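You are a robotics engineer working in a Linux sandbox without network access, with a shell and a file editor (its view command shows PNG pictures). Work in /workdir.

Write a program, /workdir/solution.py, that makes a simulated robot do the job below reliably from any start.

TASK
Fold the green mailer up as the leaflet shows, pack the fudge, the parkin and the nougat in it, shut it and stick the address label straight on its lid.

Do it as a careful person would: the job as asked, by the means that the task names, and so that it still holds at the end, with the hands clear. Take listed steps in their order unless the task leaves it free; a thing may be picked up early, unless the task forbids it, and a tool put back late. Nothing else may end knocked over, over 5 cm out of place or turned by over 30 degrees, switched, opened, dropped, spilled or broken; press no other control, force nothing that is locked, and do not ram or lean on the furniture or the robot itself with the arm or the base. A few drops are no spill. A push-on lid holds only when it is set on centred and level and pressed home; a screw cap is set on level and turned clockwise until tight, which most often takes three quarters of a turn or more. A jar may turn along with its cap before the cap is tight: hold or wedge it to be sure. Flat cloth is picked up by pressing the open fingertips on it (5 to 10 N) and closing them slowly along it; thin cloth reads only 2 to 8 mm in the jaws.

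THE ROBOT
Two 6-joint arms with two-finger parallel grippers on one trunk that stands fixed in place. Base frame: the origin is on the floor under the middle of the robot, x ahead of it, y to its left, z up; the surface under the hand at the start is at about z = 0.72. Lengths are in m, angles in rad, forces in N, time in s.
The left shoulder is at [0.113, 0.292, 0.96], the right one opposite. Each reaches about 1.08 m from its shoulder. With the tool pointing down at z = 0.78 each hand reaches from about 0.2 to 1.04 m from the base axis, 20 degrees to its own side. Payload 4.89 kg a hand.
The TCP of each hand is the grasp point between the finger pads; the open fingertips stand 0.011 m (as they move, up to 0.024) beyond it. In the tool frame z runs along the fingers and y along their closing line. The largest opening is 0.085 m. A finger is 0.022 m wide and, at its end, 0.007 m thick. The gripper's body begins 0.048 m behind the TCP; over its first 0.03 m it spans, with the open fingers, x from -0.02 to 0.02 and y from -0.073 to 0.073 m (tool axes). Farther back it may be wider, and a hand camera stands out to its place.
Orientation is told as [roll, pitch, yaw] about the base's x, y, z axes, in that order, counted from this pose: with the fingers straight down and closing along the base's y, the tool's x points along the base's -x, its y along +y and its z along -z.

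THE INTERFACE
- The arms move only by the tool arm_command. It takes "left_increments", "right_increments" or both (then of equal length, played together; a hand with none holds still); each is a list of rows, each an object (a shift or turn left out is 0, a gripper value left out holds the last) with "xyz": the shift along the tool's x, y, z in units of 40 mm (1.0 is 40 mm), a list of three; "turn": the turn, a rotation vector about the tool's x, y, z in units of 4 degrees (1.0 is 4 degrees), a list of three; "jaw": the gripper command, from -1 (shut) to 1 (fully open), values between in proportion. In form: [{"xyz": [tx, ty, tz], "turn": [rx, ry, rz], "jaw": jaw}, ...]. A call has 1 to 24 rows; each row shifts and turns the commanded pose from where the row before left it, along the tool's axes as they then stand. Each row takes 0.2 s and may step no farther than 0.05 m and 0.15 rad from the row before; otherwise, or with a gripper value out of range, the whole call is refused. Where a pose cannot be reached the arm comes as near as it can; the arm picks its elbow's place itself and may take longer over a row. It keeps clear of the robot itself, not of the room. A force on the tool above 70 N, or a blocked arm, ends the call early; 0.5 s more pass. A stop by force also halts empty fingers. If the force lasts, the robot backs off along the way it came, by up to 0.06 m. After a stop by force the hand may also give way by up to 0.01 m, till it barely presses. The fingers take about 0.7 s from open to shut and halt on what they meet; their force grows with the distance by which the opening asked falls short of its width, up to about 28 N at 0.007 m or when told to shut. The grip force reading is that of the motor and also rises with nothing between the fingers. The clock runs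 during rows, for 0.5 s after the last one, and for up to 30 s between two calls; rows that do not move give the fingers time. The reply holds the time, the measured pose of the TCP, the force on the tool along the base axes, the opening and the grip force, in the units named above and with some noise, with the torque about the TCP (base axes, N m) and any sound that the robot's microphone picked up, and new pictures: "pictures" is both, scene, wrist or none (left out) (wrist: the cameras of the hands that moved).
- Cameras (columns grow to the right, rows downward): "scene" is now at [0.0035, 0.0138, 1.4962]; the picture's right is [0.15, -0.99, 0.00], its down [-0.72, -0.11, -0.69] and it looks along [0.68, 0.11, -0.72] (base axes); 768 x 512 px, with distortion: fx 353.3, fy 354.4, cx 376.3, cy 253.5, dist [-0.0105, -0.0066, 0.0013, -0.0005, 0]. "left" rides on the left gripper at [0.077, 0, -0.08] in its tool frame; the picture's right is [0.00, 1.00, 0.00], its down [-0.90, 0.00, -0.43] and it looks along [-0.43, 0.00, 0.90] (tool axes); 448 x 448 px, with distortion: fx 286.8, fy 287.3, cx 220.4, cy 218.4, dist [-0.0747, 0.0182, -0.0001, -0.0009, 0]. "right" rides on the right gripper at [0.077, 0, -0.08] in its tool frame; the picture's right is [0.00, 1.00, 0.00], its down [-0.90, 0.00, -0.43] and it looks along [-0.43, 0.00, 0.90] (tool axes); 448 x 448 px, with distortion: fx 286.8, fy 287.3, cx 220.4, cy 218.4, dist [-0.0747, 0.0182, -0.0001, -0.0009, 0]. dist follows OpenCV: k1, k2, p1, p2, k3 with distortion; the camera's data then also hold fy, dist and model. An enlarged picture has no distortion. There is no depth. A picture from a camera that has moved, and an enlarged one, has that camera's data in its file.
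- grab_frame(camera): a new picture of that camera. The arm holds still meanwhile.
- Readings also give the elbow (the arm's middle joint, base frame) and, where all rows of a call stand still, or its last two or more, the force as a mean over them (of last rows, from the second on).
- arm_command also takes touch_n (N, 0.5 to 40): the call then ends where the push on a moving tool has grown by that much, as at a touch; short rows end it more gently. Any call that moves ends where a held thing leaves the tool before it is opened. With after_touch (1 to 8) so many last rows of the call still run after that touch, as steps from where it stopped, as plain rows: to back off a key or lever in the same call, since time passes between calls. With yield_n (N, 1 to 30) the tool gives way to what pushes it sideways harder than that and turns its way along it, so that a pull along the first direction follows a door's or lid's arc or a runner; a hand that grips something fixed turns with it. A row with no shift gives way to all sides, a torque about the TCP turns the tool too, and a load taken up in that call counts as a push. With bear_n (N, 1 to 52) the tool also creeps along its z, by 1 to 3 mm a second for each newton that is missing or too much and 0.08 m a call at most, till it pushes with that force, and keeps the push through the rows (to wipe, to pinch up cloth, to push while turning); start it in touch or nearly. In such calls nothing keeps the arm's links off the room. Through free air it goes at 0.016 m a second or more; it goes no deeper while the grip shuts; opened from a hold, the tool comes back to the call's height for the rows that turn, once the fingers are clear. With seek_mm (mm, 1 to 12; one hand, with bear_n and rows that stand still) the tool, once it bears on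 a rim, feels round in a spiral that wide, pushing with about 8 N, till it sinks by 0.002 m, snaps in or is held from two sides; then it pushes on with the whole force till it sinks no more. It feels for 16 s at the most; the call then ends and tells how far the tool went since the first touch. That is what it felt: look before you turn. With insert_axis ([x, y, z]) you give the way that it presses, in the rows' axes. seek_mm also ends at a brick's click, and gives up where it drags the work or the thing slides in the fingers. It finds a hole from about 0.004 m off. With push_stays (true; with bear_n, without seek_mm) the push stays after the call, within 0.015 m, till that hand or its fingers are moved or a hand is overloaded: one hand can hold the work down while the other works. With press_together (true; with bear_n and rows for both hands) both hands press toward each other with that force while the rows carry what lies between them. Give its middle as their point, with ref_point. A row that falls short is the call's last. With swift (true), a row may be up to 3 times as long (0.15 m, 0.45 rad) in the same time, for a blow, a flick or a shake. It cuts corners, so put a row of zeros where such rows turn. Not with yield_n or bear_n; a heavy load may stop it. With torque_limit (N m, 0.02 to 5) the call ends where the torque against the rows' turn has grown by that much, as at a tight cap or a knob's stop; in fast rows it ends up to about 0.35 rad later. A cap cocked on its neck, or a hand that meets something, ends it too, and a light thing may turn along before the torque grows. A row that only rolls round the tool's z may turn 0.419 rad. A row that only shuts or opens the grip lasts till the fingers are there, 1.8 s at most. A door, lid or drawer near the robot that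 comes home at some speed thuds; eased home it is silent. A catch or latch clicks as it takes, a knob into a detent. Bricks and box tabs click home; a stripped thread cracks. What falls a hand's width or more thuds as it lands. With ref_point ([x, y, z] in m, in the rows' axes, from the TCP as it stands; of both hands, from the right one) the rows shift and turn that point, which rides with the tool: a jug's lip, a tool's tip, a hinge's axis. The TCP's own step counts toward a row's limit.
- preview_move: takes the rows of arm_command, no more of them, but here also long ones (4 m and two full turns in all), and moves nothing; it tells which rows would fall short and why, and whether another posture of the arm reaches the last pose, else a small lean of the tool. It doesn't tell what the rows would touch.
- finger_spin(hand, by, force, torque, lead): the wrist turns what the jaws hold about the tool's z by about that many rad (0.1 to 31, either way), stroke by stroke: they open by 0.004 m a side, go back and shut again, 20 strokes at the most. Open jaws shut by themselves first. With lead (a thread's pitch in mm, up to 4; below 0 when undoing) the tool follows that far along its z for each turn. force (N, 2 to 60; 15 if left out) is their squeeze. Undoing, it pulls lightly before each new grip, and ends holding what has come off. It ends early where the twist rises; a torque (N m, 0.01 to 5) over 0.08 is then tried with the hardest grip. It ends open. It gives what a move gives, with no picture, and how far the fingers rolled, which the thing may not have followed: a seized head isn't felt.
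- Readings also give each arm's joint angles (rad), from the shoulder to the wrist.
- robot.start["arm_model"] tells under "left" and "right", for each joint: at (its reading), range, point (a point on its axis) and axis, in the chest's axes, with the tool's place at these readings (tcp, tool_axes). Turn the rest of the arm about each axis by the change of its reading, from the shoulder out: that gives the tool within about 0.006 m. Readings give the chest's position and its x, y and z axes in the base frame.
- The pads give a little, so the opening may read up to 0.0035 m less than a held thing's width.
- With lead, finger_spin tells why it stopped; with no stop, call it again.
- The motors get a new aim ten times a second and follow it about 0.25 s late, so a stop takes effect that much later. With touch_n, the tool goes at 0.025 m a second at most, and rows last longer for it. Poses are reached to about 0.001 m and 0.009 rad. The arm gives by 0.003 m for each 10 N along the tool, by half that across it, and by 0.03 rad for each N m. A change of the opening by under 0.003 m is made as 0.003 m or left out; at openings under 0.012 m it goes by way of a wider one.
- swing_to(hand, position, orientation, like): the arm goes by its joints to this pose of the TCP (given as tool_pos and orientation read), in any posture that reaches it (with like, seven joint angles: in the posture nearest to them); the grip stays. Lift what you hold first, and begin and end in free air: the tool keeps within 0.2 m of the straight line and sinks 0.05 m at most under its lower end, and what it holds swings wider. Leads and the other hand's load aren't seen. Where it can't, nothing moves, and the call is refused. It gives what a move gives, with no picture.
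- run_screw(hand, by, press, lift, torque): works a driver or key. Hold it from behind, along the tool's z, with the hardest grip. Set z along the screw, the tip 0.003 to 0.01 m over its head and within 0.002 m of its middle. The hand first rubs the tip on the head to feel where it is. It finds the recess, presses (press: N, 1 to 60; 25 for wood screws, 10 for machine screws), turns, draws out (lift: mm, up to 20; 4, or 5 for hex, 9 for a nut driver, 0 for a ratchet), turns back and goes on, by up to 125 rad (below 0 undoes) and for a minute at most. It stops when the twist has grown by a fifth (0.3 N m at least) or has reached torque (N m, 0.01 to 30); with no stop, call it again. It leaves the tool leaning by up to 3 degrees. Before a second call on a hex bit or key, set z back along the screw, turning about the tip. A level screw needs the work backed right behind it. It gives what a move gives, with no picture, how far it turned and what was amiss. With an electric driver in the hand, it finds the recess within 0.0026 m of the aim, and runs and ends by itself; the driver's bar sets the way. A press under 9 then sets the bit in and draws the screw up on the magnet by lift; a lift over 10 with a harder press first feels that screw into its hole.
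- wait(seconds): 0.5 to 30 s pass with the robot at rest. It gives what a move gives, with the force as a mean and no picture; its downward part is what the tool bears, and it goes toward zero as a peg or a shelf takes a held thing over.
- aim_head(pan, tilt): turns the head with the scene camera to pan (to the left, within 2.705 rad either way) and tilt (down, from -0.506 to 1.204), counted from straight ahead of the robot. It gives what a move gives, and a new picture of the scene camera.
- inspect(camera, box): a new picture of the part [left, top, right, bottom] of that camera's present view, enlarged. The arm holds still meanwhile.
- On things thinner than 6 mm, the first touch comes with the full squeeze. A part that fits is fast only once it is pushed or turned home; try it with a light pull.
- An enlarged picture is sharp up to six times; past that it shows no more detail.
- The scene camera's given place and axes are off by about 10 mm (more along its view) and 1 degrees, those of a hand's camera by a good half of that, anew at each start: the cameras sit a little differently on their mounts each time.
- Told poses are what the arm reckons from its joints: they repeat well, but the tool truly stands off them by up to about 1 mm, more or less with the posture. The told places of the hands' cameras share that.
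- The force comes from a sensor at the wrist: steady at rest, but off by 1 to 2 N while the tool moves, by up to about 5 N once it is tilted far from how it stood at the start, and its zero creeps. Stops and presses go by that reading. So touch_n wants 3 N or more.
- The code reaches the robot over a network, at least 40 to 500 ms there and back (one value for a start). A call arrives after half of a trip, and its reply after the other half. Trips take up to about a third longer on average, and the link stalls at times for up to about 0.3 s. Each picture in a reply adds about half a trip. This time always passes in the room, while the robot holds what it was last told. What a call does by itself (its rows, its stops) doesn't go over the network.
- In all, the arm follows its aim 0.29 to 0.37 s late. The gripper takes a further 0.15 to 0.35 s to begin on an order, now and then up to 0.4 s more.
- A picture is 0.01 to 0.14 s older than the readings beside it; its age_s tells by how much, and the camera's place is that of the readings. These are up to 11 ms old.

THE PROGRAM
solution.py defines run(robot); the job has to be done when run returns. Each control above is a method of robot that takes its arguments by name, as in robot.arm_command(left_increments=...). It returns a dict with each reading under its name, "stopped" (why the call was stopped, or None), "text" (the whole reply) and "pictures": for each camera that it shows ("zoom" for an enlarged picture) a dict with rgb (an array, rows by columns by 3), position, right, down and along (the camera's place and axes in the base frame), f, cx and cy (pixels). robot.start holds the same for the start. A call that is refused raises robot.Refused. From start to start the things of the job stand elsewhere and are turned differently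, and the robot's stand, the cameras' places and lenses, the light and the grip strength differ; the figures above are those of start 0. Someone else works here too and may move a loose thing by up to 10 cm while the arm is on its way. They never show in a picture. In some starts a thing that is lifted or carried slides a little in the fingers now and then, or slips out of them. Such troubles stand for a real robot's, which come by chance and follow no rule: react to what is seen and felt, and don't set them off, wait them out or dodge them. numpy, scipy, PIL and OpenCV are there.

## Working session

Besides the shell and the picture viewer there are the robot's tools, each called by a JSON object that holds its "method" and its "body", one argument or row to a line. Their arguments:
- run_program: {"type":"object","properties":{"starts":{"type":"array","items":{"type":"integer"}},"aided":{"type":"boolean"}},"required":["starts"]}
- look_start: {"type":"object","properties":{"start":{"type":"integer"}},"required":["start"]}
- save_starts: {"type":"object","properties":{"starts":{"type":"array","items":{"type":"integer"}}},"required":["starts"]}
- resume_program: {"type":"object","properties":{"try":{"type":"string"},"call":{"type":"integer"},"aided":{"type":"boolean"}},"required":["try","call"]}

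Start 0 reads:
t: 0.0
left_tool_pos: [0.4702, 0.4435, 1.0076]
left_orientation: [0.0, -0.002, 0.002]
left_wrist_force: [0.0, 0.0, 0.0]
left_ft_torque: [0.0, 0.0, 0.0]
left_opening: 0.0852
left_finger_force: 0.0
left_joint angles: [-0.389, -0.195, 0.0, 2.098, 1.904, 1.571, -0.387]
left_elbow: [-0.0139, 0.382, 1.3771]
right_tool_pos: [0.5594, -0.0302, 1.0376]
right_orientation: [0.0, 0.0, 0.0]
right_wrist_force: [0.0, 0.0, 0.0]
right_ft_torque: [0.0, 0.0, 0.0]
right_opening: 0.0852
right_finger_force: 0.0
right_joint angles: [0.449, 0.326, 0.0, 1.459, 1.785, 1.571, 0.45]
right_elbow: [0.1801, -0.3551, 1.3631]
chest position: [-0.0, 0.0, 0.9599]
chest axes: [[1.0, -0.0002, 0.0], [0.0002, 1.0, 0.0], [0.0, 0.0, 1.0]]
head pan, tilt: [0.154, 0.81]
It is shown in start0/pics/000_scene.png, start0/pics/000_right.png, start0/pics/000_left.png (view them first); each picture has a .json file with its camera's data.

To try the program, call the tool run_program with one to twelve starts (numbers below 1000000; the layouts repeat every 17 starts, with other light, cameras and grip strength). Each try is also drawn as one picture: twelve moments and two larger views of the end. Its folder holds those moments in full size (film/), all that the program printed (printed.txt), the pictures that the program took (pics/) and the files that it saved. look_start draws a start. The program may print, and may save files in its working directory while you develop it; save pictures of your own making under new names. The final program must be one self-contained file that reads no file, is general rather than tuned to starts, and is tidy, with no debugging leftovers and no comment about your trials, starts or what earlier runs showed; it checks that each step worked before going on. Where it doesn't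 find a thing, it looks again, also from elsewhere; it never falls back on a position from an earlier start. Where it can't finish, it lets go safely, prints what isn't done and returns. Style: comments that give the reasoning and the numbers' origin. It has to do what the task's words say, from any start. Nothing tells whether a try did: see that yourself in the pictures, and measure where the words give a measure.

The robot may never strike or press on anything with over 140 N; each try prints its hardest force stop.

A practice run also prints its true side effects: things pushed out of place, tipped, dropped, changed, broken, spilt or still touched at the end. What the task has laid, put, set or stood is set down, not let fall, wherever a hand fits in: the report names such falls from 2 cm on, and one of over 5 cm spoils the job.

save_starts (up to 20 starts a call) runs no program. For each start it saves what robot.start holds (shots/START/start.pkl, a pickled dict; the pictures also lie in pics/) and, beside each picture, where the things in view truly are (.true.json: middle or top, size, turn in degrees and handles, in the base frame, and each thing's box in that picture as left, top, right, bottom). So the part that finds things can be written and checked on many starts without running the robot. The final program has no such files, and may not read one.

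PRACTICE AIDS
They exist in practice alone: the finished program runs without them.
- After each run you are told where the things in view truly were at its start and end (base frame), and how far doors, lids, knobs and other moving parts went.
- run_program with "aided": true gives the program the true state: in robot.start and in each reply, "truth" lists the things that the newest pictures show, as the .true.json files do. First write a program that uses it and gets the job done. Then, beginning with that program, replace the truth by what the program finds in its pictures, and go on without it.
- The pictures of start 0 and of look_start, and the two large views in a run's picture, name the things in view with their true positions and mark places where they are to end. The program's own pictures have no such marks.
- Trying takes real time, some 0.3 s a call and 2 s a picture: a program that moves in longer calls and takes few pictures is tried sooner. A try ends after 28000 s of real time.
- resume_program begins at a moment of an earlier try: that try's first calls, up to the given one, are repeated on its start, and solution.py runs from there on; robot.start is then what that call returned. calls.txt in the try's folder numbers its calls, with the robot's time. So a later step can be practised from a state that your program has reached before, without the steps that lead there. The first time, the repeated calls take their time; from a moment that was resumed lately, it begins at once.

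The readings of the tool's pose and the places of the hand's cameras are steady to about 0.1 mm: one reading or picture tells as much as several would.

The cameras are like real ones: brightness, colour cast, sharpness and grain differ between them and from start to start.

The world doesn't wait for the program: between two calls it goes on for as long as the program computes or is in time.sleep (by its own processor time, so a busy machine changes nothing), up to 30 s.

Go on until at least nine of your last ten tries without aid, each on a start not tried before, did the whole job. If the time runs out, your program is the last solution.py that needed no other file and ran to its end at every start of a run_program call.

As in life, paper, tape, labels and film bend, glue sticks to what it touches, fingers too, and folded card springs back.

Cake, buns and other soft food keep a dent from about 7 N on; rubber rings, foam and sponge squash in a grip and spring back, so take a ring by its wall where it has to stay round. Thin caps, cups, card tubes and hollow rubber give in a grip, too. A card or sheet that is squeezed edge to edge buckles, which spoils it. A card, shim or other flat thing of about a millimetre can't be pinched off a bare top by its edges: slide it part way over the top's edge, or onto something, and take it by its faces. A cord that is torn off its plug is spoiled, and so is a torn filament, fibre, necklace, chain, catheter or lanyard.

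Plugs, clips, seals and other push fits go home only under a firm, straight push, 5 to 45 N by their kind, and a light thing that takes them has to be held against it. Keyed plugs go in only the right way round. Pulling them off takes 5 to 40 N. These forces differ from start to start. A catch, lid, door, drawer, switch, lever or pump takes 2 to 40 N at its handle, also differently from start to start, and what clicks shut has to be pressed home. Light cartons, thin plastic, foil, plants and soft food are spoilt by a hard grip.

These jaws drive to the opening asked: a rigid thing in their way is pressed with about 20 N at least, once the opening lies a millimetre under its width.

```bash
cd /workdir; ls -laR . | head -50; cat start0/pics/*.json; nproc; free -g; python3 -V
```

```text
.:
total 16
drwxr-xr-x  4 agent agent 4096 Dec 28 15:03 .
drwxr-xr-x 22 root  root  4096 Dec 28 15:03 ..
drwxr-xr-x  2 agent agent 4096 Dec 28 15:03 pics
drwxr-xr-x  3 agent agent 4096 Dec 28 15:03 start0

./pics:
total 8
drwxr-xr-x 2 agent agent 4096 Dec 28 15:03 .
drwxr-xr-x 4 agent agent 4096 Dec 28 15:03 ..

./start0:
total 12
drwxr-xr-x 3 agent agent 4096 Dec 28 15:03 .
drwxr-xr-x 4 agent agent 4096 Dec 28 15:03 ..
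drwxr-xr-x 2 agent agent 4096 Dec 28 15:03 pics

./start0/pics:
total 1120
drwxr-xr-x 2 agent agent   4096 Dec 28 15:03 .
drwxr-xr-x 3 agent agent   4096 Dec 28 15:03 ..
-rw-r--r-- 1 agent agent    276 Jan  1  1970 000_left.json
-rw-r--r-- 1 agent agent 292733 Jan  1  1970 000_left.png
-rw-r--r-- 1 agent agent    271 Jan  1  1970 000_right.json
-rw-r--r-- 1 agent agent 314110 Jan  1  1970 000_right.png
-rw-r--r-- 1 agent agent    278 Jan  1  1970 000_scene.json
-rw-r--r-- 1 agent agent 514786 Jan  1  1970 000_scene.png
{"position": [0.3933, 0.4426, 1.0876], "right": [-0.0025, 1.0, -0.0004], "down": [0.9015, 0.0025, 0.4328], "along": [0.4328, 0.0008, -0.9015], "f": 286.8, "cx": 220.4, "cy": 218.4, "fy": 287.3, "dist": [-0.0747, 0.0182, -0.0001, -0.0009, 0], "model": "radial", "age_s": 0.036}{"position": [0.483, -0.031, 1.1169], "right": [0.0007, 1.0, 0.0004], "down": [0.9023, -0.0009, 0.4311], "along": [0.4311, 0.0, -0.9023], "f": 286.8, "cx": 220.4, "cy": 218.4, "fy": 287.3, "dist": [-0.0747, 0.0182, -0.0001, -0.0009, 0], "model": "radial", "age_s": 0.027}{"position": [0.0035, 0.0138, 1.4962], "right": [0.1524, -0.9883, 0.0], "down": [-0.7154, -0.1103, -0.6899], "along": [0.6819, 0.1051, -0.7239], "f": 353.3, "cx": 376.3, "cy": 253.5, "fy": 354.4, "dist": [-0.0105, -0.0066, 0.0013, -0.0005, 0], "model": "radial", "age_s": 0.038}2
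               total        used        free      shared  buff/cache   available
Mem:               3           0           3           0           0           3
Swap:              0           0           0
Python 3.13.15
```

View /workdir/start0/pics/000_scene.png

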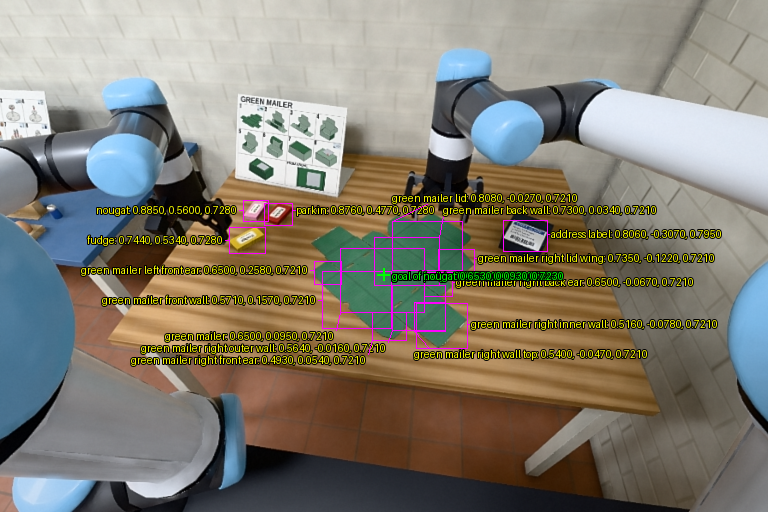

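View /workdir/start0/pics/000_right.png

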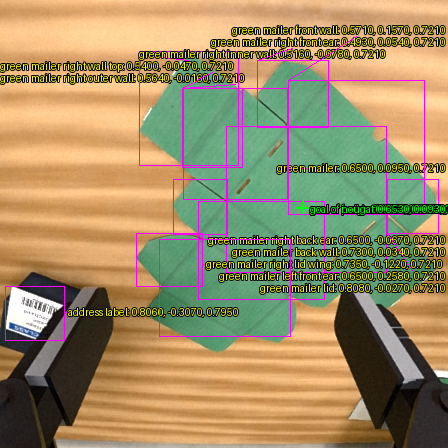

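View /workdir/start0/pics/000_left.png

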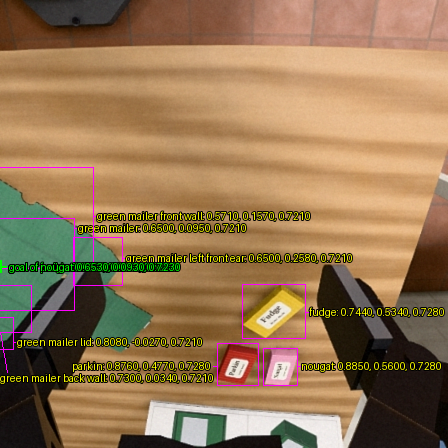

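{"method": "save_starts", "body": {
  "starts": [0,1,2,3,4,5,6,7,8,9,10,11,12,13,14,15,16]
}}

```text
shots/0: start.pkl, pics/000_scene.true.json, pics/000_right.true.json, pics/000_left.true.json
shots/1: start.pkl, pics/000_scene.true.json, pics/000_right.true.json, pics/000_left.true.json
shots/2: start.pkl, pics/000_scene.true.json, pics/000_right.true.json, pics/000_left.true.json
shots/3: start.pkl, pics/000_scene.true.json, pics/000_right.true.json, pics/000_left.true.json
shots/4: start.pkl, pics/000_scene.true.json, pics/000_right.true.json, pics/000_left.true.json
shots/5: start.pkl, pics/000_scene.true.json, pics/000_right.true.json, pics/000_left.true.json
shots/6: start.pkl, pics/000_scene.true.json, pics/000_right.true.json, pics/000_left.true.json
shots/7: start.pkl, pics/000_scene.true.json, pics/000_right.true.json, pics/000_left.true.json
shots/8: start.pkl, pics/000_scene.true.json, pics/000_right.true.json, pics/000_left.true.json
shots/9: start.pkl, pics/000_scene.true.json, pics/000_right.true.json, pics/000_left.true.json
shots/10: start.pkl, pics/000_scene.true.json, pics/000_right.true.json, pics/000_left.true.json
shots/11: start.pkl, pics/000_scene.true.json, pics/000_right.true.json, pics/000_left.true.json
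shots/12: start.pkl, pics/000_scene.true.json, pics/000_right.true.json, pics/000_left.true.json
shots/13: start.pkl, pics/000_scene.true.json, pics/000_right.true.json, pics/000_left.true.json
shots/14: start.pkl, pics/000_scene.true.json, pics/000_right.true.json, pics/000_left.true.json
shots/15: start.pkl, pics/000_scene.true.json, pics/000_right.true.json, pics/000_left.true.json
shots/16: start.pkl, pics/000_scene.true.json, pics/000_right.true.json, pics/000_left.true.json
```

```bash
cd /workdir; ls shots/0/pics; cat shots/0/pics/000_scene.true.json; python3 -c "
import pickle
d=pickle.load(open('shots/0/start.pkl','rb'))
for k,v in d.items():
    if k!='pictures': print(k,':',v)
print({k:{a:(b if a!='rgb' else b.shape) for a,b in v.items()} for k,v in d['pictures'].items()})
"; pip list 2>/dev/null
```

```text
000_left.json
000_left.png
000_left.true.json
000_right.json
000_right.png
000_right.true.json
000_scene.json
000_scene.png
000_scene.true.json
{"time_s": 0.0, "things": [{"name": "green mailer", "centre": [0.65, 0.095, 0.721], "size": [0.206, 0.128, 0.003], "yaw": -128.0, "tilt": 0, "foot_top_z": [0.72, 0.723], "box": [340, 248, 424, 312]}, {"name": "fudge", "centre": [0.744, 0.534, 0.728], "size": [0.095, 0.052, 0.016], "yaw": 142.0, "tilt": 0, "foot_top_z": [0.72, 0.736], "box": [229, 227, 265, 253]}, {"name": "green mailer inside", "top": [0.653, 0.093, 0.723], "size": [0.162, 0.101], "yaw": -128.0}, {"name": "parkin", "centre": [0.876, 0.477, 0.728], "size": [0.088, 0.055, 0.016], "yaw": 165.0, "tilt": 0, "foot_top_z": [0.72, 0.736], "box": [264, 203, 292, 225]}, {"name": "nougat", "centre": [0.885, 0.56, 0.728], "size": [0.085, 0.048, 0.016], "yaw": 175.0, "tilt": 0, "foot_top_z": [0.72, 0.736], "box": [243, 200, 268, 221]}, {"name": "address label",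 "centre": [0.806, -0.307, 0.795], "size": [0.1, 0.092, 0.0], "yaw": -115.0, "tilt": 0, "foot_top_z": [0.794, 0.796], "box": [503, 220, 547, 251]}, {"name": "green mailer right outer wall", "centre": [0.564, -0.016, 0.721], "moves": "turns", "axis": [-0.79, 0.61, 0.0], "pivot": [0.587, 0.013, 0.721], "now": 0.0, "shut_open": [90.0, 0.0], "box": [392, 285, 445, 330]}, {"name": "green mailer right wall top", "centre": [0.54, -0.047, 0.721], "moves": "turns", "axis": [-0.79, 0.61, 0.0], "pivot": [0.542, -0.044, 0.721], "now": 0.0, "shut_open": [90.0, 0.0], "box": [414, 302, 445, 331]}, {"name": "green mailer right inner wall", "centre": [0.516, -0.078, 0.721], "handles": [[0.499, -0.101, 0.721]], "moves": "turns", "axis": [-0.79, 0.61, 0.0], "pivot": [0.538, -0.05, 0.721], "now": 0.0, "shut_open": [90.0, 0.0], "box": [416, 303, 467, 348]}, {"name": "green mailer right back ear", "centre": [0.65, -0.067, 0.721], "handles": [[0.632, -0.083, 0.721]], "moves": "turns", "axis": [-0.79, 0.61, 0.0], "pivot": [0.669, -0.046, 0.721], "now": 0.0, "shut_open": [90.0, 0.0], "box": [424, 272, 452, 296]}, {"name": "green mailer right front ear", "centre": [0.493, 0.054, 0.721], "handles": [[0.482, 0.033, 0.721]], "moves": "turns", "axis": [-0.79, 0.61, 0.0], "pivot": [0.509, 0.078, 0.721], "now": -0.0, "shut_open": [90.0, 0.0], "box": [372, 312, 406, 340]}, {"name": "green mailer back wall", "centre": [0.73, 0.034, 0.721], "moves": "turns", "axis": [-0.61, -0.79, 0.0], "pivot": [0.701, 0.056, 0.721], "now": -0.0, "shut_open": [90.0, 0.0], "box": [374, 237, 439, 285]}, {"name": "green mailer front wall", "centre": [0.571, 0.157, 0.721], "moves": "turns", "axis": [0.61, 0.79, 0.0], "pivot": [0.599, 0.134, 0.721], "now": 0.0, "shut_open": [90.0, 0.0], "box": [322, 271, 391, 328]}, {"name":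 "green mailer right lid wing", "centre": [0.735, -0.122, 0.721], "handles": [[0.728, -0.152, 0.721]], "moves": "turns", "axis": [-0.79, 0.61, 0.0], "pivot": [0.75, -0.099, 0.721], "now": 0.0, "shut_open": [90.0, 0.0], "box": [438, 249, 474, 273]}, {"name": "green mailer left front ear", "centre": [0.65, 0.258, 0.721], "handles": [[0.668, 0.274, 0.721]], "moves": "turns", "axis": [0.79, -0.61, 0.0], "pivot": [0.631, 0.236, 0.721], "now": -0.0, "shut_open": [90.0, 0.0], "box": [314, 261, 341, 284]}, {"name": "green mailer lid", "centre": [0.808, -0.027, 0.721], "moves": "turns", "axis": [-0.61, -0.79, 0.0], "pivot": [0.758, 0.011, 0.721], "now": -0.0, "shut_open": [90.0, 0.0], "box": [392, 221, 462, 270]}]}stopped : None
text : t: 0.0
left_tool_pos: [0.4702, 0.4435, 1.0076]
left_orientation: [0.0, -0.002, 0.002]
left_wrist_force: [0.0, 0.0, 0.0]
left_ft_torque: [0.0, 0.0, 0.0]
left_opening: 0.0852
left_finger_force: 0.0
left_joint angles: [-0.389, -0.195, 0.0, 2.098, 1.904, 1.571, -0.387]
left_elbow: [-0.0139, 0.382, 1.3771]
right_tool_pos: [0.5594, -0.0302, 1.0376]
right_orientation: [0.0, 0.0, 0.0]
right_wrist_force: [0.0, 0.0, 0.0]
right_ft_torque: [0.0, 0.0, 0.0]
right_opening: 0.0852
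right_finger_force: 0.0
right_joint angles: [0.449, 0.326, 0.0, 1.459, 1.785, 1.571, 0.45]
right_elbow: [0.1801, -0.3551, 1.3631]
chest position: [-0.0, 0.0, 0.9599]
chest axes: [[1.0, -0.0002, 0.0], [0.0002, 1.0, 0.0], [0.0, 0.0, 1.0]]
head pan, tilt: [0.154, 0.81]
t : 0.0
left_tool_pos : [0.4702, 0.4435, 1.0076]
left_orientation : [0.0, -0.002, 0.002]
left_wrist_force : [0.0, 0.0, 0.0]
left_ft_torque : [0.0, 0.0, 0.0]
left_opening : 0.0852
left_finger_force : 0.0
left_joint angles : [-0.389, -0.195, 0.0, 2.098, 1.904, 1.571, -0.387]
left_elbow : [-0.0139, 0.382, 1.3771]
right_tool_pos : [0.5594, -0.0302, 1.0376]
right_orientation : [0.0, 0.0, 0.0]
right_wrist_force : [0.0, 0.0, 0.0]
right_ft_torque : [0.0, 0.0, 0.0]
right_opening : 0.0852
right_finger_force : 0.0
right_joint angles : [0.449, 0.326, 0.0, 1.459, 1.785, 1.571, 0.45]
right_elbow : [0.1801, -0.3551, 1.3631]
chest position : [-0.0, 0.0, 0.9599]
chest axes : [[1.0, -0.0002, 0.0], [0.0002, 1.0, 0.0], [0.0, 0.0, 1.0]]
head pan, tilt : [0.154, 0.81]
arm_model : {'left': {'at': [-0.38973, -0.196, 0.0, 2.09806, 1.90346, 1.5701, -0.38694], 'range': [[-2.96706, 2.96706], [-1.65806, 1.95477], [0.0, 0.0], [0.03491, 2.86234], [-1.15192, 4.76475], [-2.96706, 2.96706], [-3.05433, 3.05433]], 'point': [[0.06, 0.42, 0.0], [0.1124, 0.2923, 0.0], [0.1124, 0.2923, 0.0], [-0.0139, 0.3821, 0.4169], [0.329, 0.5229, 0.2894], [0.3772, 0.4054, 0.2894], [0.4699, 0.4434, 0.1895]], 'axis': [[0.0, 0.0, -1.0], [-0.3799, 0.925, 0.0], [0.0, 0.0, 0.0], [-0.3799, 0.925, 0.0], [0.3799, -0.925, 0.0], [0.925, 0.3799, 0.0015], [-0.0016, 0.0001, 1.0]], 'slides': [False, False, False, False, False, False, False], 'tcp': [0.4701, 0.4434, 0.0475], 'tool_axes': [[-1.0, -0.0027, -0.0016], [-0.0027, 1.0, -0.0001], [0.0016, -0.0001, -1.0]]}, 'right': {'at':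 [0.44942, 0.3262, 0.0, 1.4584, 1.78512, 1.57027, 0.44977], 'range': [[-2.96706, 2.96706], [-1.65806, 1.95477], [0.0, 0.0], [0.03491, 2.86234], [-1.15192, 4.76475], [-2.96706, 2.96706], [-3.05433, 3.05433]], 'point': [[0.06, -0.42, 0.0], [0.0001, -0.2957, 0.0], [0.0001, -0.2957, 0.0], [0.1797, -0.3545, 0.4026], [0.5247, -0.1881, 0.3194], [0.4695, -0.0737, 0.3194], [0.5596, -0.0302, 0.2194]], 'axis': [[0.0, 0.0, 1.0], [-0.4344, 0.9007, 0.0], [0.0, 0.0, 0.0], [-0.4344, 0.9007, 0.0], [0.4344, -0.9007, 0.0], [-0.9007, -0.4344, -0.0005], [0.0002, 0.0007, -1.0]], 'slides': [False, False, False, False, False, False, False], 'tcp': [0.5596, -0.0301, 0.0774], 'tool_axes': [[-1.0, 0.0004, -0.0002], [0.0004, 1.0, 0.0007], [0.0002, 0.0007, -1.0]]}}
{'scene': {'position': array([0.0035, 0.0138, 1.4962]), 'right': array([ 0.1524, -0.9883,  0.    ]), 'down': array([-0.7154, -0.1103, -0.6899]), 'along': array([ 0.6819,  0.1051, -0.7239]), 'f': 353.3, 'cx': 376.3, 'cy': 253.5, 'fy': 354.4, 'dist': array([-0.0105, -0.0066,  0.0013, -0.0005,  0.    ]), 'model': 'radial', 'age_s': 0.038, 'rgb': (512, 768, 3)}, 'right': {'position': array([ 0.483 , -0.031 ,  1.1169]), 'right': array([7.e-04, 1.e+00, 4.e-04]), 'down': array([ 9.023e-01, -9.000e-04,  4.311e-01]), 'along': array([ 0.4311,  0.    , -0.9023]), 'f': 286.8, 'cx': 220.4, 'cy': 218.4, 'fy': 287.3, 'dist': array([-0.0747,  0.0182, -0.0001, -0.0009,  0.    ]), 'model': 'radial', 'age_s': 0.027, 'rgb': (448, 448, 3)}, 'left': {'position': array([0.3933, 0.4426, 1.0876]), 'right': array([-2.5e-03,  1.0e+00, -4.0e-04]), 'down': array([0.9015, 0.0025, 0.4328]), 'along': array([ 4.328e-01,  8.000e-04, -9.015e-01]), 'f': 286.8, 'cx': 220.4, 'cy': 218.4, 'fy': 287.3, 'dist': array([-0.0747,  0.0182, -0.0001, -0.0009,  0.    ]), 'model': 'radial',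 'age_s': 0.036, 'rgb': (448, 448, 3)}}
```

View /workdir/shots/0/pics/000_scene.png

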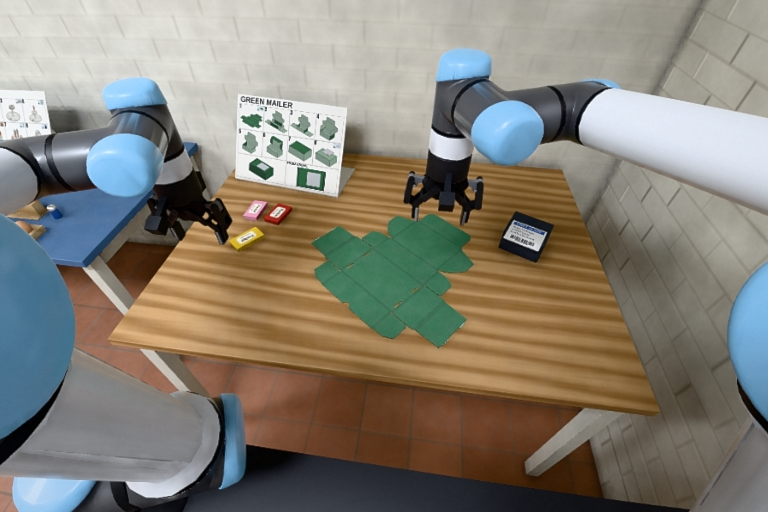

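```bash
cd /workdir; mkdir -p tmp; python3 -c "
from PIL import Image
for k,rng in enumerate([range(1,5),range(5,9),range(9,13),range(13,17)]):
    im=Image.new('RGB',(1536,1024))
    for j,i in enumerate(rng):
        im.paste(Image.open(f'shots/{i}/pics/000_scene.png'),((j%2)*768,(j//2)*512))
    im.save(f'tmp/m{k}.png')
"
python3 -c "
import json,glob,pickle
for i in range(17):
    th={}
    for f in glob.glob(f'shots/{i}/pics/*.true.json'):
        for t in json.load(open(f))['things']: th[t['name']]=t
    d=pickle.load(open(f'shots/{i}/start.pkl','rb'))
    print(i,d['left_tool_pos'],d['right_tool_pos'],d['head pan, tilt'],d['chest position'])
    for n,t in th.items():
        if 'size' in t: print('   ',n,t.get('centre',t.get('top')),t['size'],t['yaw'])
"
```

```text
0 [0.4702, 0.4435, 1.0076] [0.5594, -0.0302, 1.0376] [0.154, 0.81] [-0.0, 0.0, 0.9599]
    green mailer [0.65, 0.095, 0.721] [0.206, 0.128, 0.003] -128.0
    fudge [0.744, 0.534, 0.728] [0.095, 0.052, 0.016] 142.0
    green mailer inside [0.653, 0.093, 0.723] [0.162, 0.101] -128.0
    parkin [0.876, 0.477, 0.728] [0.088, 0.055, 0.016] 165.0
    nougat [0.885, 0.56, 0.728] [0.085, 0.048, 0.016] 175.0
    address label [0.806, -0.307, 0.795] [0.1, 0.092, 0.0] -115.0
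1 [0.4563, 0.4177, 1.0302] [0.6413, -0.0816, 1.0011] [0.054, 0.834] [-0.0002, -0.0, 0.9602]
    green mailer [0.591, 0.23, 0.721] [0.206, 0.128, 0.003] 142.0
    fudge [0.977, 0.325, 0.728] [0.095, 0.052, 0.016] -167.0
    green mailer inside [0.588, 0.226, 0.723] [0.162, 0.101] 142.0
    parkin [0.944, 0.507, 0.728] [0.088, 0.055, 0.016] 41.0
    nougat [0.79, 0.374, 0.728] [0.085, 0.048, 0.016] -149.0
    address label [0.805, -0.281, 0.795] [0.1, 0.092, 0.0] -122.0
2 [0.5338, 0.2894, 0.9793] [0.6685, -0.1623, 1.0096] [0.005, 0.845] [-0.0, 0.0001, 0.9599]
    green mailer [0.684, 0.034, 0.721] [0.206, 0.128, 0.003] 61.0
    fudge [0.587, 0.421, 0.728] [0.095, 0.052, 0.016] -67.0
    green mailer inside [0.68, 0.036, 0.723] [0.162, 0.101] 61.0
    parkin [0.748, 0.395, 0.728] [0.088, 0.055, 0.016] 92.0
    nougat [0.901, 0.27, 0.728] [0.085, 0.048, 0.016] 143.0
    address label [0.837, -0.301, 0.795] [0.1, 0.092, 0.0] -115.0
3 [0.6608, 0.4639, 0.9657] [0.6423, -0.0753, 0.9939] [0.096, 0.838] [0.0001, -0.0001, 0.9601]
    green mailer [0.637, 0.134, 0.721] [0.206, 0.128, 0.003] 127.0
    fudge [0.734, 0.418, 0.728] [0.095, 0.052, 0.016] -176.0
    green mailer inside [0.634, 0.132, 0.723] [0.162, 0.101] 127.0
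    parkin [0.857, 0.217, 0.728] [0.088, 0.055, 0.016] -87.0
    nougat [0.798, 0.533, 0.728] [0.085, 0.048, 0.016] -154.0
    address label [0.625, -0.342, 0.795] [0.1, 0.092, 0.0] -127.0
4 [0.5728, 0.1846, 1.025] [0.5322, -0.2655, 0.9589] [-0.209, 0.799] [-0.0002, -0.0001, 0.96]
    green mailer [0.669, -0.073, 0.721] [0.206, 0.128, 0.003] -178.0
    fudge [0.725, 0.219, 0.728] [0.095, 0.052, 0.016] -57.0
    green mailer inside [0.67, -0.077, 0.723] [0.162, 0.101] -178.0
    parkin [0.956, 0.102, 0.728] [0.088, 0.055, 0.016] 69.0
    nougat [0.851, 0.148, 0.728] [0.085, 0.048, 0.016] -84.0
    address label [0.717, -0.502, 0.795] [0.1, 0.092, 0.0] -61.0
5 [0.5973, 0.2631, 1.0584] [0.523, -0.2008, 1.0152] [-0.14, 0.84] [0.0001, -0.0, 0.9599]
    green mailer [0.822, -0.105, 0.721] [0.206, 0.128, 0.003] 100.0
    fudge [0.54, 0.13, 0.728] [0.095, 0.052, 0.016] 91.0
    green mailer inside [0.818, -0.106, 0.723] [0.162, 0.101] 100.0
    parkin [0.801, 0.267, 0.728] [0.088, 0.055, 0.016] 141.0
    nougat [0.652, 0.203, 0.728] [0.085, 0.048, 0.016] -138.0
    address label [0.763, -0.472, 0.795] [0.1, 0.092, 0.0] -52.0
6 [0.5983, 0.4593, 0.9943] [0.5581, -0.0514, 1.0374] [0.145, 0.838] [-0.0, 0.0001, 0.9601]
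    green mailer [0.613, 0.027, 0.721] [0.206, 0.128, 0.003] 59.0
    fudge [0.707, 0.342, 0.728] [0.095, 0.052, 0.016] 169.0
    green mailer inside [0.609, 0.029, 0.723] [0.162, 0.101] 59.0
    parkin [0.7, 0.5, 0.728] [0.088, 0.055, 0.016] -179.0
    nougat [0.849, 0.387, 0.728] [0.085, 0.048, 0.016] 131.0
    address label [0.631, -0.26, 0.795] [0.1, 0.092, 0.0] -119.0
    label feeder [0.664, -0.277, 0.757] [0.12, 0.118, 0.075] -119.0
7 [0.6645, 0.3504, 1.0385] [0.6908, -0.2782, 0.998] [-0.049, 0.794] [0.0002, 0.0002, 0.96]
    green mailer [0.679, -0.105, 0.721] [0.206, 0.128, 0.003] 64.0
    fudge [0.812, 0.266, 0.728] [0.095, 0.052, 0.016] 82.0
    green mailer inside [0.675, -0.103, 0.723] [0.162, 0.101] 64.0
    parkin [0.91, 0.312, 0.728] [0.088, 0.055, 0.016] -86.0
    nougat [0.912, 0.149, 0.728] [0.085, 0.048, 0.016] -83.0
    address label [0.849, -0.454, 0.795] [0.1, 0.092, 0.0] -97.0
    label feeder [0.886, -0.459, 0.757] [0.12, 0.118, 0.075] -97.0
8 [0.6883, 0.3287, 0.969] [0.719, -0.2854, 0.9661] [-0.014, 0.88] [0.0, 0.0002, 0.96]
    green mailer [0.67, -0.096, 0.721] [0.206, 0.128, 0.003] 131.0
    fudge [0.534, 0.347, 0.728] [0.095, 0.052, 0.016] 170.0
    green mailer inside [0.667, -0.099, 0.723] [0.162, 0.101] 131.0
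    parkin [0.776, 0.218, 0.728] [0.088, 0.055, 0.016] 2.0
    nougat [0.712, 0.418, 0.728] [0.085, 0.048, 0.016] 78.0
    address label [0.717, -0.42, 0.795] [0.1, 0.092, 0.0] -96.0
    label feeder [0.753, -0.424, 0.757] [0.12, 0.118, 0.075] -96.0
9 [0.6575, 0.4669, 1.0105] [0.5601, -0.0278, 1.0549] [0.15, 0.813] [0.0001, 0.0, 0.96]
    green mailer [0.701, 0.139, 0.721] [0.206, 0.128, 0.003] 161.0
    fudge [0.681, 0.388, 0.728] [0.095, 0.052, 0.016] 142.0
    green mailer inside [0.699, 0.135, 0.723] [0.162, 0.101] 161.0
    parkin [0.721, 0.535, 0.728] [0.088, 0.055, 0.016] 2.0
    nougat [0.832, 0.443, 0.728] [0.085, 0.048, 0.016] -60.0
    address label [0.855, -0.322, 0.795] [0.1, 0.092, 0.0] -119.0
10 [0.5282, 0.1868, 1.0365] [0.689, -0.28, 1.0045] [-0.061, 0.78] [-0.0, -0.0002, 0.96]
    green mailer [0.725, -0.116, 0.721] [0.206, 0.128, 0.003] -1.0
    fudge [0.934, 0.023, 0.728] [0.095, 0.052, 0.016] 6.0
    green mailer inside [0.725, -0.112, 0.723] [0.162, 0.101] -1.0
    parkin [0.958, 0.163, 0.728] [0.088, 0.055, 0.016] -121.0
    nougat [0.903, 0.399, 0.728] [0.085, 0.048, 0.016] -135.0
    address label [0.729, -0.435, 0.795] [0.1, 0.092, 0.0] -129.0
    label feeder [0.758, -0.458, 0.757] [0.12, 0.118, 0.075] -129.0
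11 [0.5481, 0.3142, 0.9779] [0.6663, -0.138, 1.0039] [0.051, 0.927] [0.0, -0.0002, 0.9599]
    green mailer [0.473, 0.053, 0.721] [0.206, 0.128, 0.003] -151.0
    fudge [0.538, 0.366, 0.728] [0.095, 0.052, 0.016] 111.0
    green mailer inside [0.475, 0.049, 0.723] [0.162, 0.101] -151.0
    parkin [0.814, 0.197, 0.728] [0.088, 0.055, 0.016] 99.0
    nougat [0.702, 0.399, 0.728] [0.085, 0.048, 0.016] 104.0
    address label [0.745, -0.392, 0.795] [0.1, 0.092, 0.0] -62.0
12 [0.589, 0.2469, 0.9766] [0.5455, -0.1292, 1.0346] [0.002, 0.846] [0.0, 0.0, 0.96]
    green mailer [0.62, -0.034, 0.721] [0.206, 0.128, 0.003] 139.0
    fudge [0.616, 0.228, 0.728] [0.095, 0.052, 0.016] 98.0
    green mailer inside [0.618, -0.037, 0.723] [0.162, 0.101] 139.0
    parkin [0.744, 0.27, 0.728] [0.088, 0.055, 0.016] -150.0
    nougat [0.824, 0.43, 0.728] [0.085, 0.048, 0.016] 26.0
    address label [0.697, -0.416, 0.795] [0.1, 0.092, 0.0] -61.0
13 [0.6145, 0.3633, 1.0413] [0.5489, -0.1145, 1.0512] [0.171, 0.815] [-0.0001, -0.0002, 0.9601]
    green mailer [0.633, 0.07, 0.721] [0.206, 0.128, 0.003] -147.0
    fudge [0.658, 0.487, 0.728] [0.095, 0.052, 0.016] -156.0
    green mailer inside [0.635, 0.067, 0.723] [0.162, 0.101] -147.0
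    parkin [0.715, 0.327, 0.728] [0.088, 0.055, 0.016] -128.0
    nougat [0.909, 0.397, 0.728] [0.085, 0.048, 0.016] -7.0
    address label [0.862, -0.232, 0.795] [0.1, 0.092, 0.0] -118.0
14 [0.5745, 0.5129, 1.0424] [0.5523, -0.099, 1.0637] [0.052, 0.869] [-0.0, -0.0, 0.96]
    green mailer [0.601, 0.121, 0.721] [0.206, 0.128, 0.003] -104.0
    fudge [0.533, 0.346, 0.728] [0.095, 0.052, 0.016] 25.0
    green mailer inside [0.605, 0.121, 0.723] [0.162, 0.101] -104.0
    parkin [0.83, 0.299, 0.728] [0.088, 0.055, 0.016] -42.0
    nougat [0.699, 0.517, 0.728] [0.085, 0.048, 0.016] -170.0
    address label [0.639, -0.348, 0.795] [0.1, 0.092, 0.0] -90.0
15 [0.6278, 0.4159, 1.0655] [0.5552, -0.075, 1.0243] [0.061, 0.901] [0.0001, 0.0001, 0.96]
    green mailer [0.652, -0.033, 0.721] [0.206, 0.128, 0.003] -13.0
    fudge [0.522, 0.362, 0.728] [0.095, 0.052, 0.016] -112.0
    green mailer inside [0.653, -0.029, 0.723] [0.162, 0.101] -13.0
    parkin [0.638, 0.496, 0.728] [0.088, 0.055, 0.016] -125.0
    nougat [0.715, 0.37, 0.728] [0.085, 0.048, 0.016] 125.0
    address label [0.645, -0.332, 0.795] [0.1, 0.092, 0.0] -70.0
    label feeder [0.68, -0.32, 0.757] [0.12, 0.118, 0.075] -70.0
16 [0.4009, 0.462, 0.9845] [0.5594, -0.0263, 0.967] [0.232, 0.878] [0.0, -0.0, 0.9601]
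    green mailer [0.534, 0.113, 0.721] [0.206, 0.128, 0.003] -15.0
    fudge [0.486, 0.531, 0.728] [0.095, 0.052, 0.016] 149.0
    green mailer inside [0.535, 0.117, 0.723] [0.162, 0.101] -15.0
    parkin [0.789, 0.434, 0.728] [0.088, 0.055, 0.016] -81.0
    nougat [0.784, 0.57, 0.728] [0.085, 0.048, 0.016] -13.0
    address label [0.589, -0.242, 0.795] [0.1, 0.092, 0.0] -123.0
    label feeder [0.619, -0.262, 0.757] [0.12, 0.118, 0.075] -123.0
```

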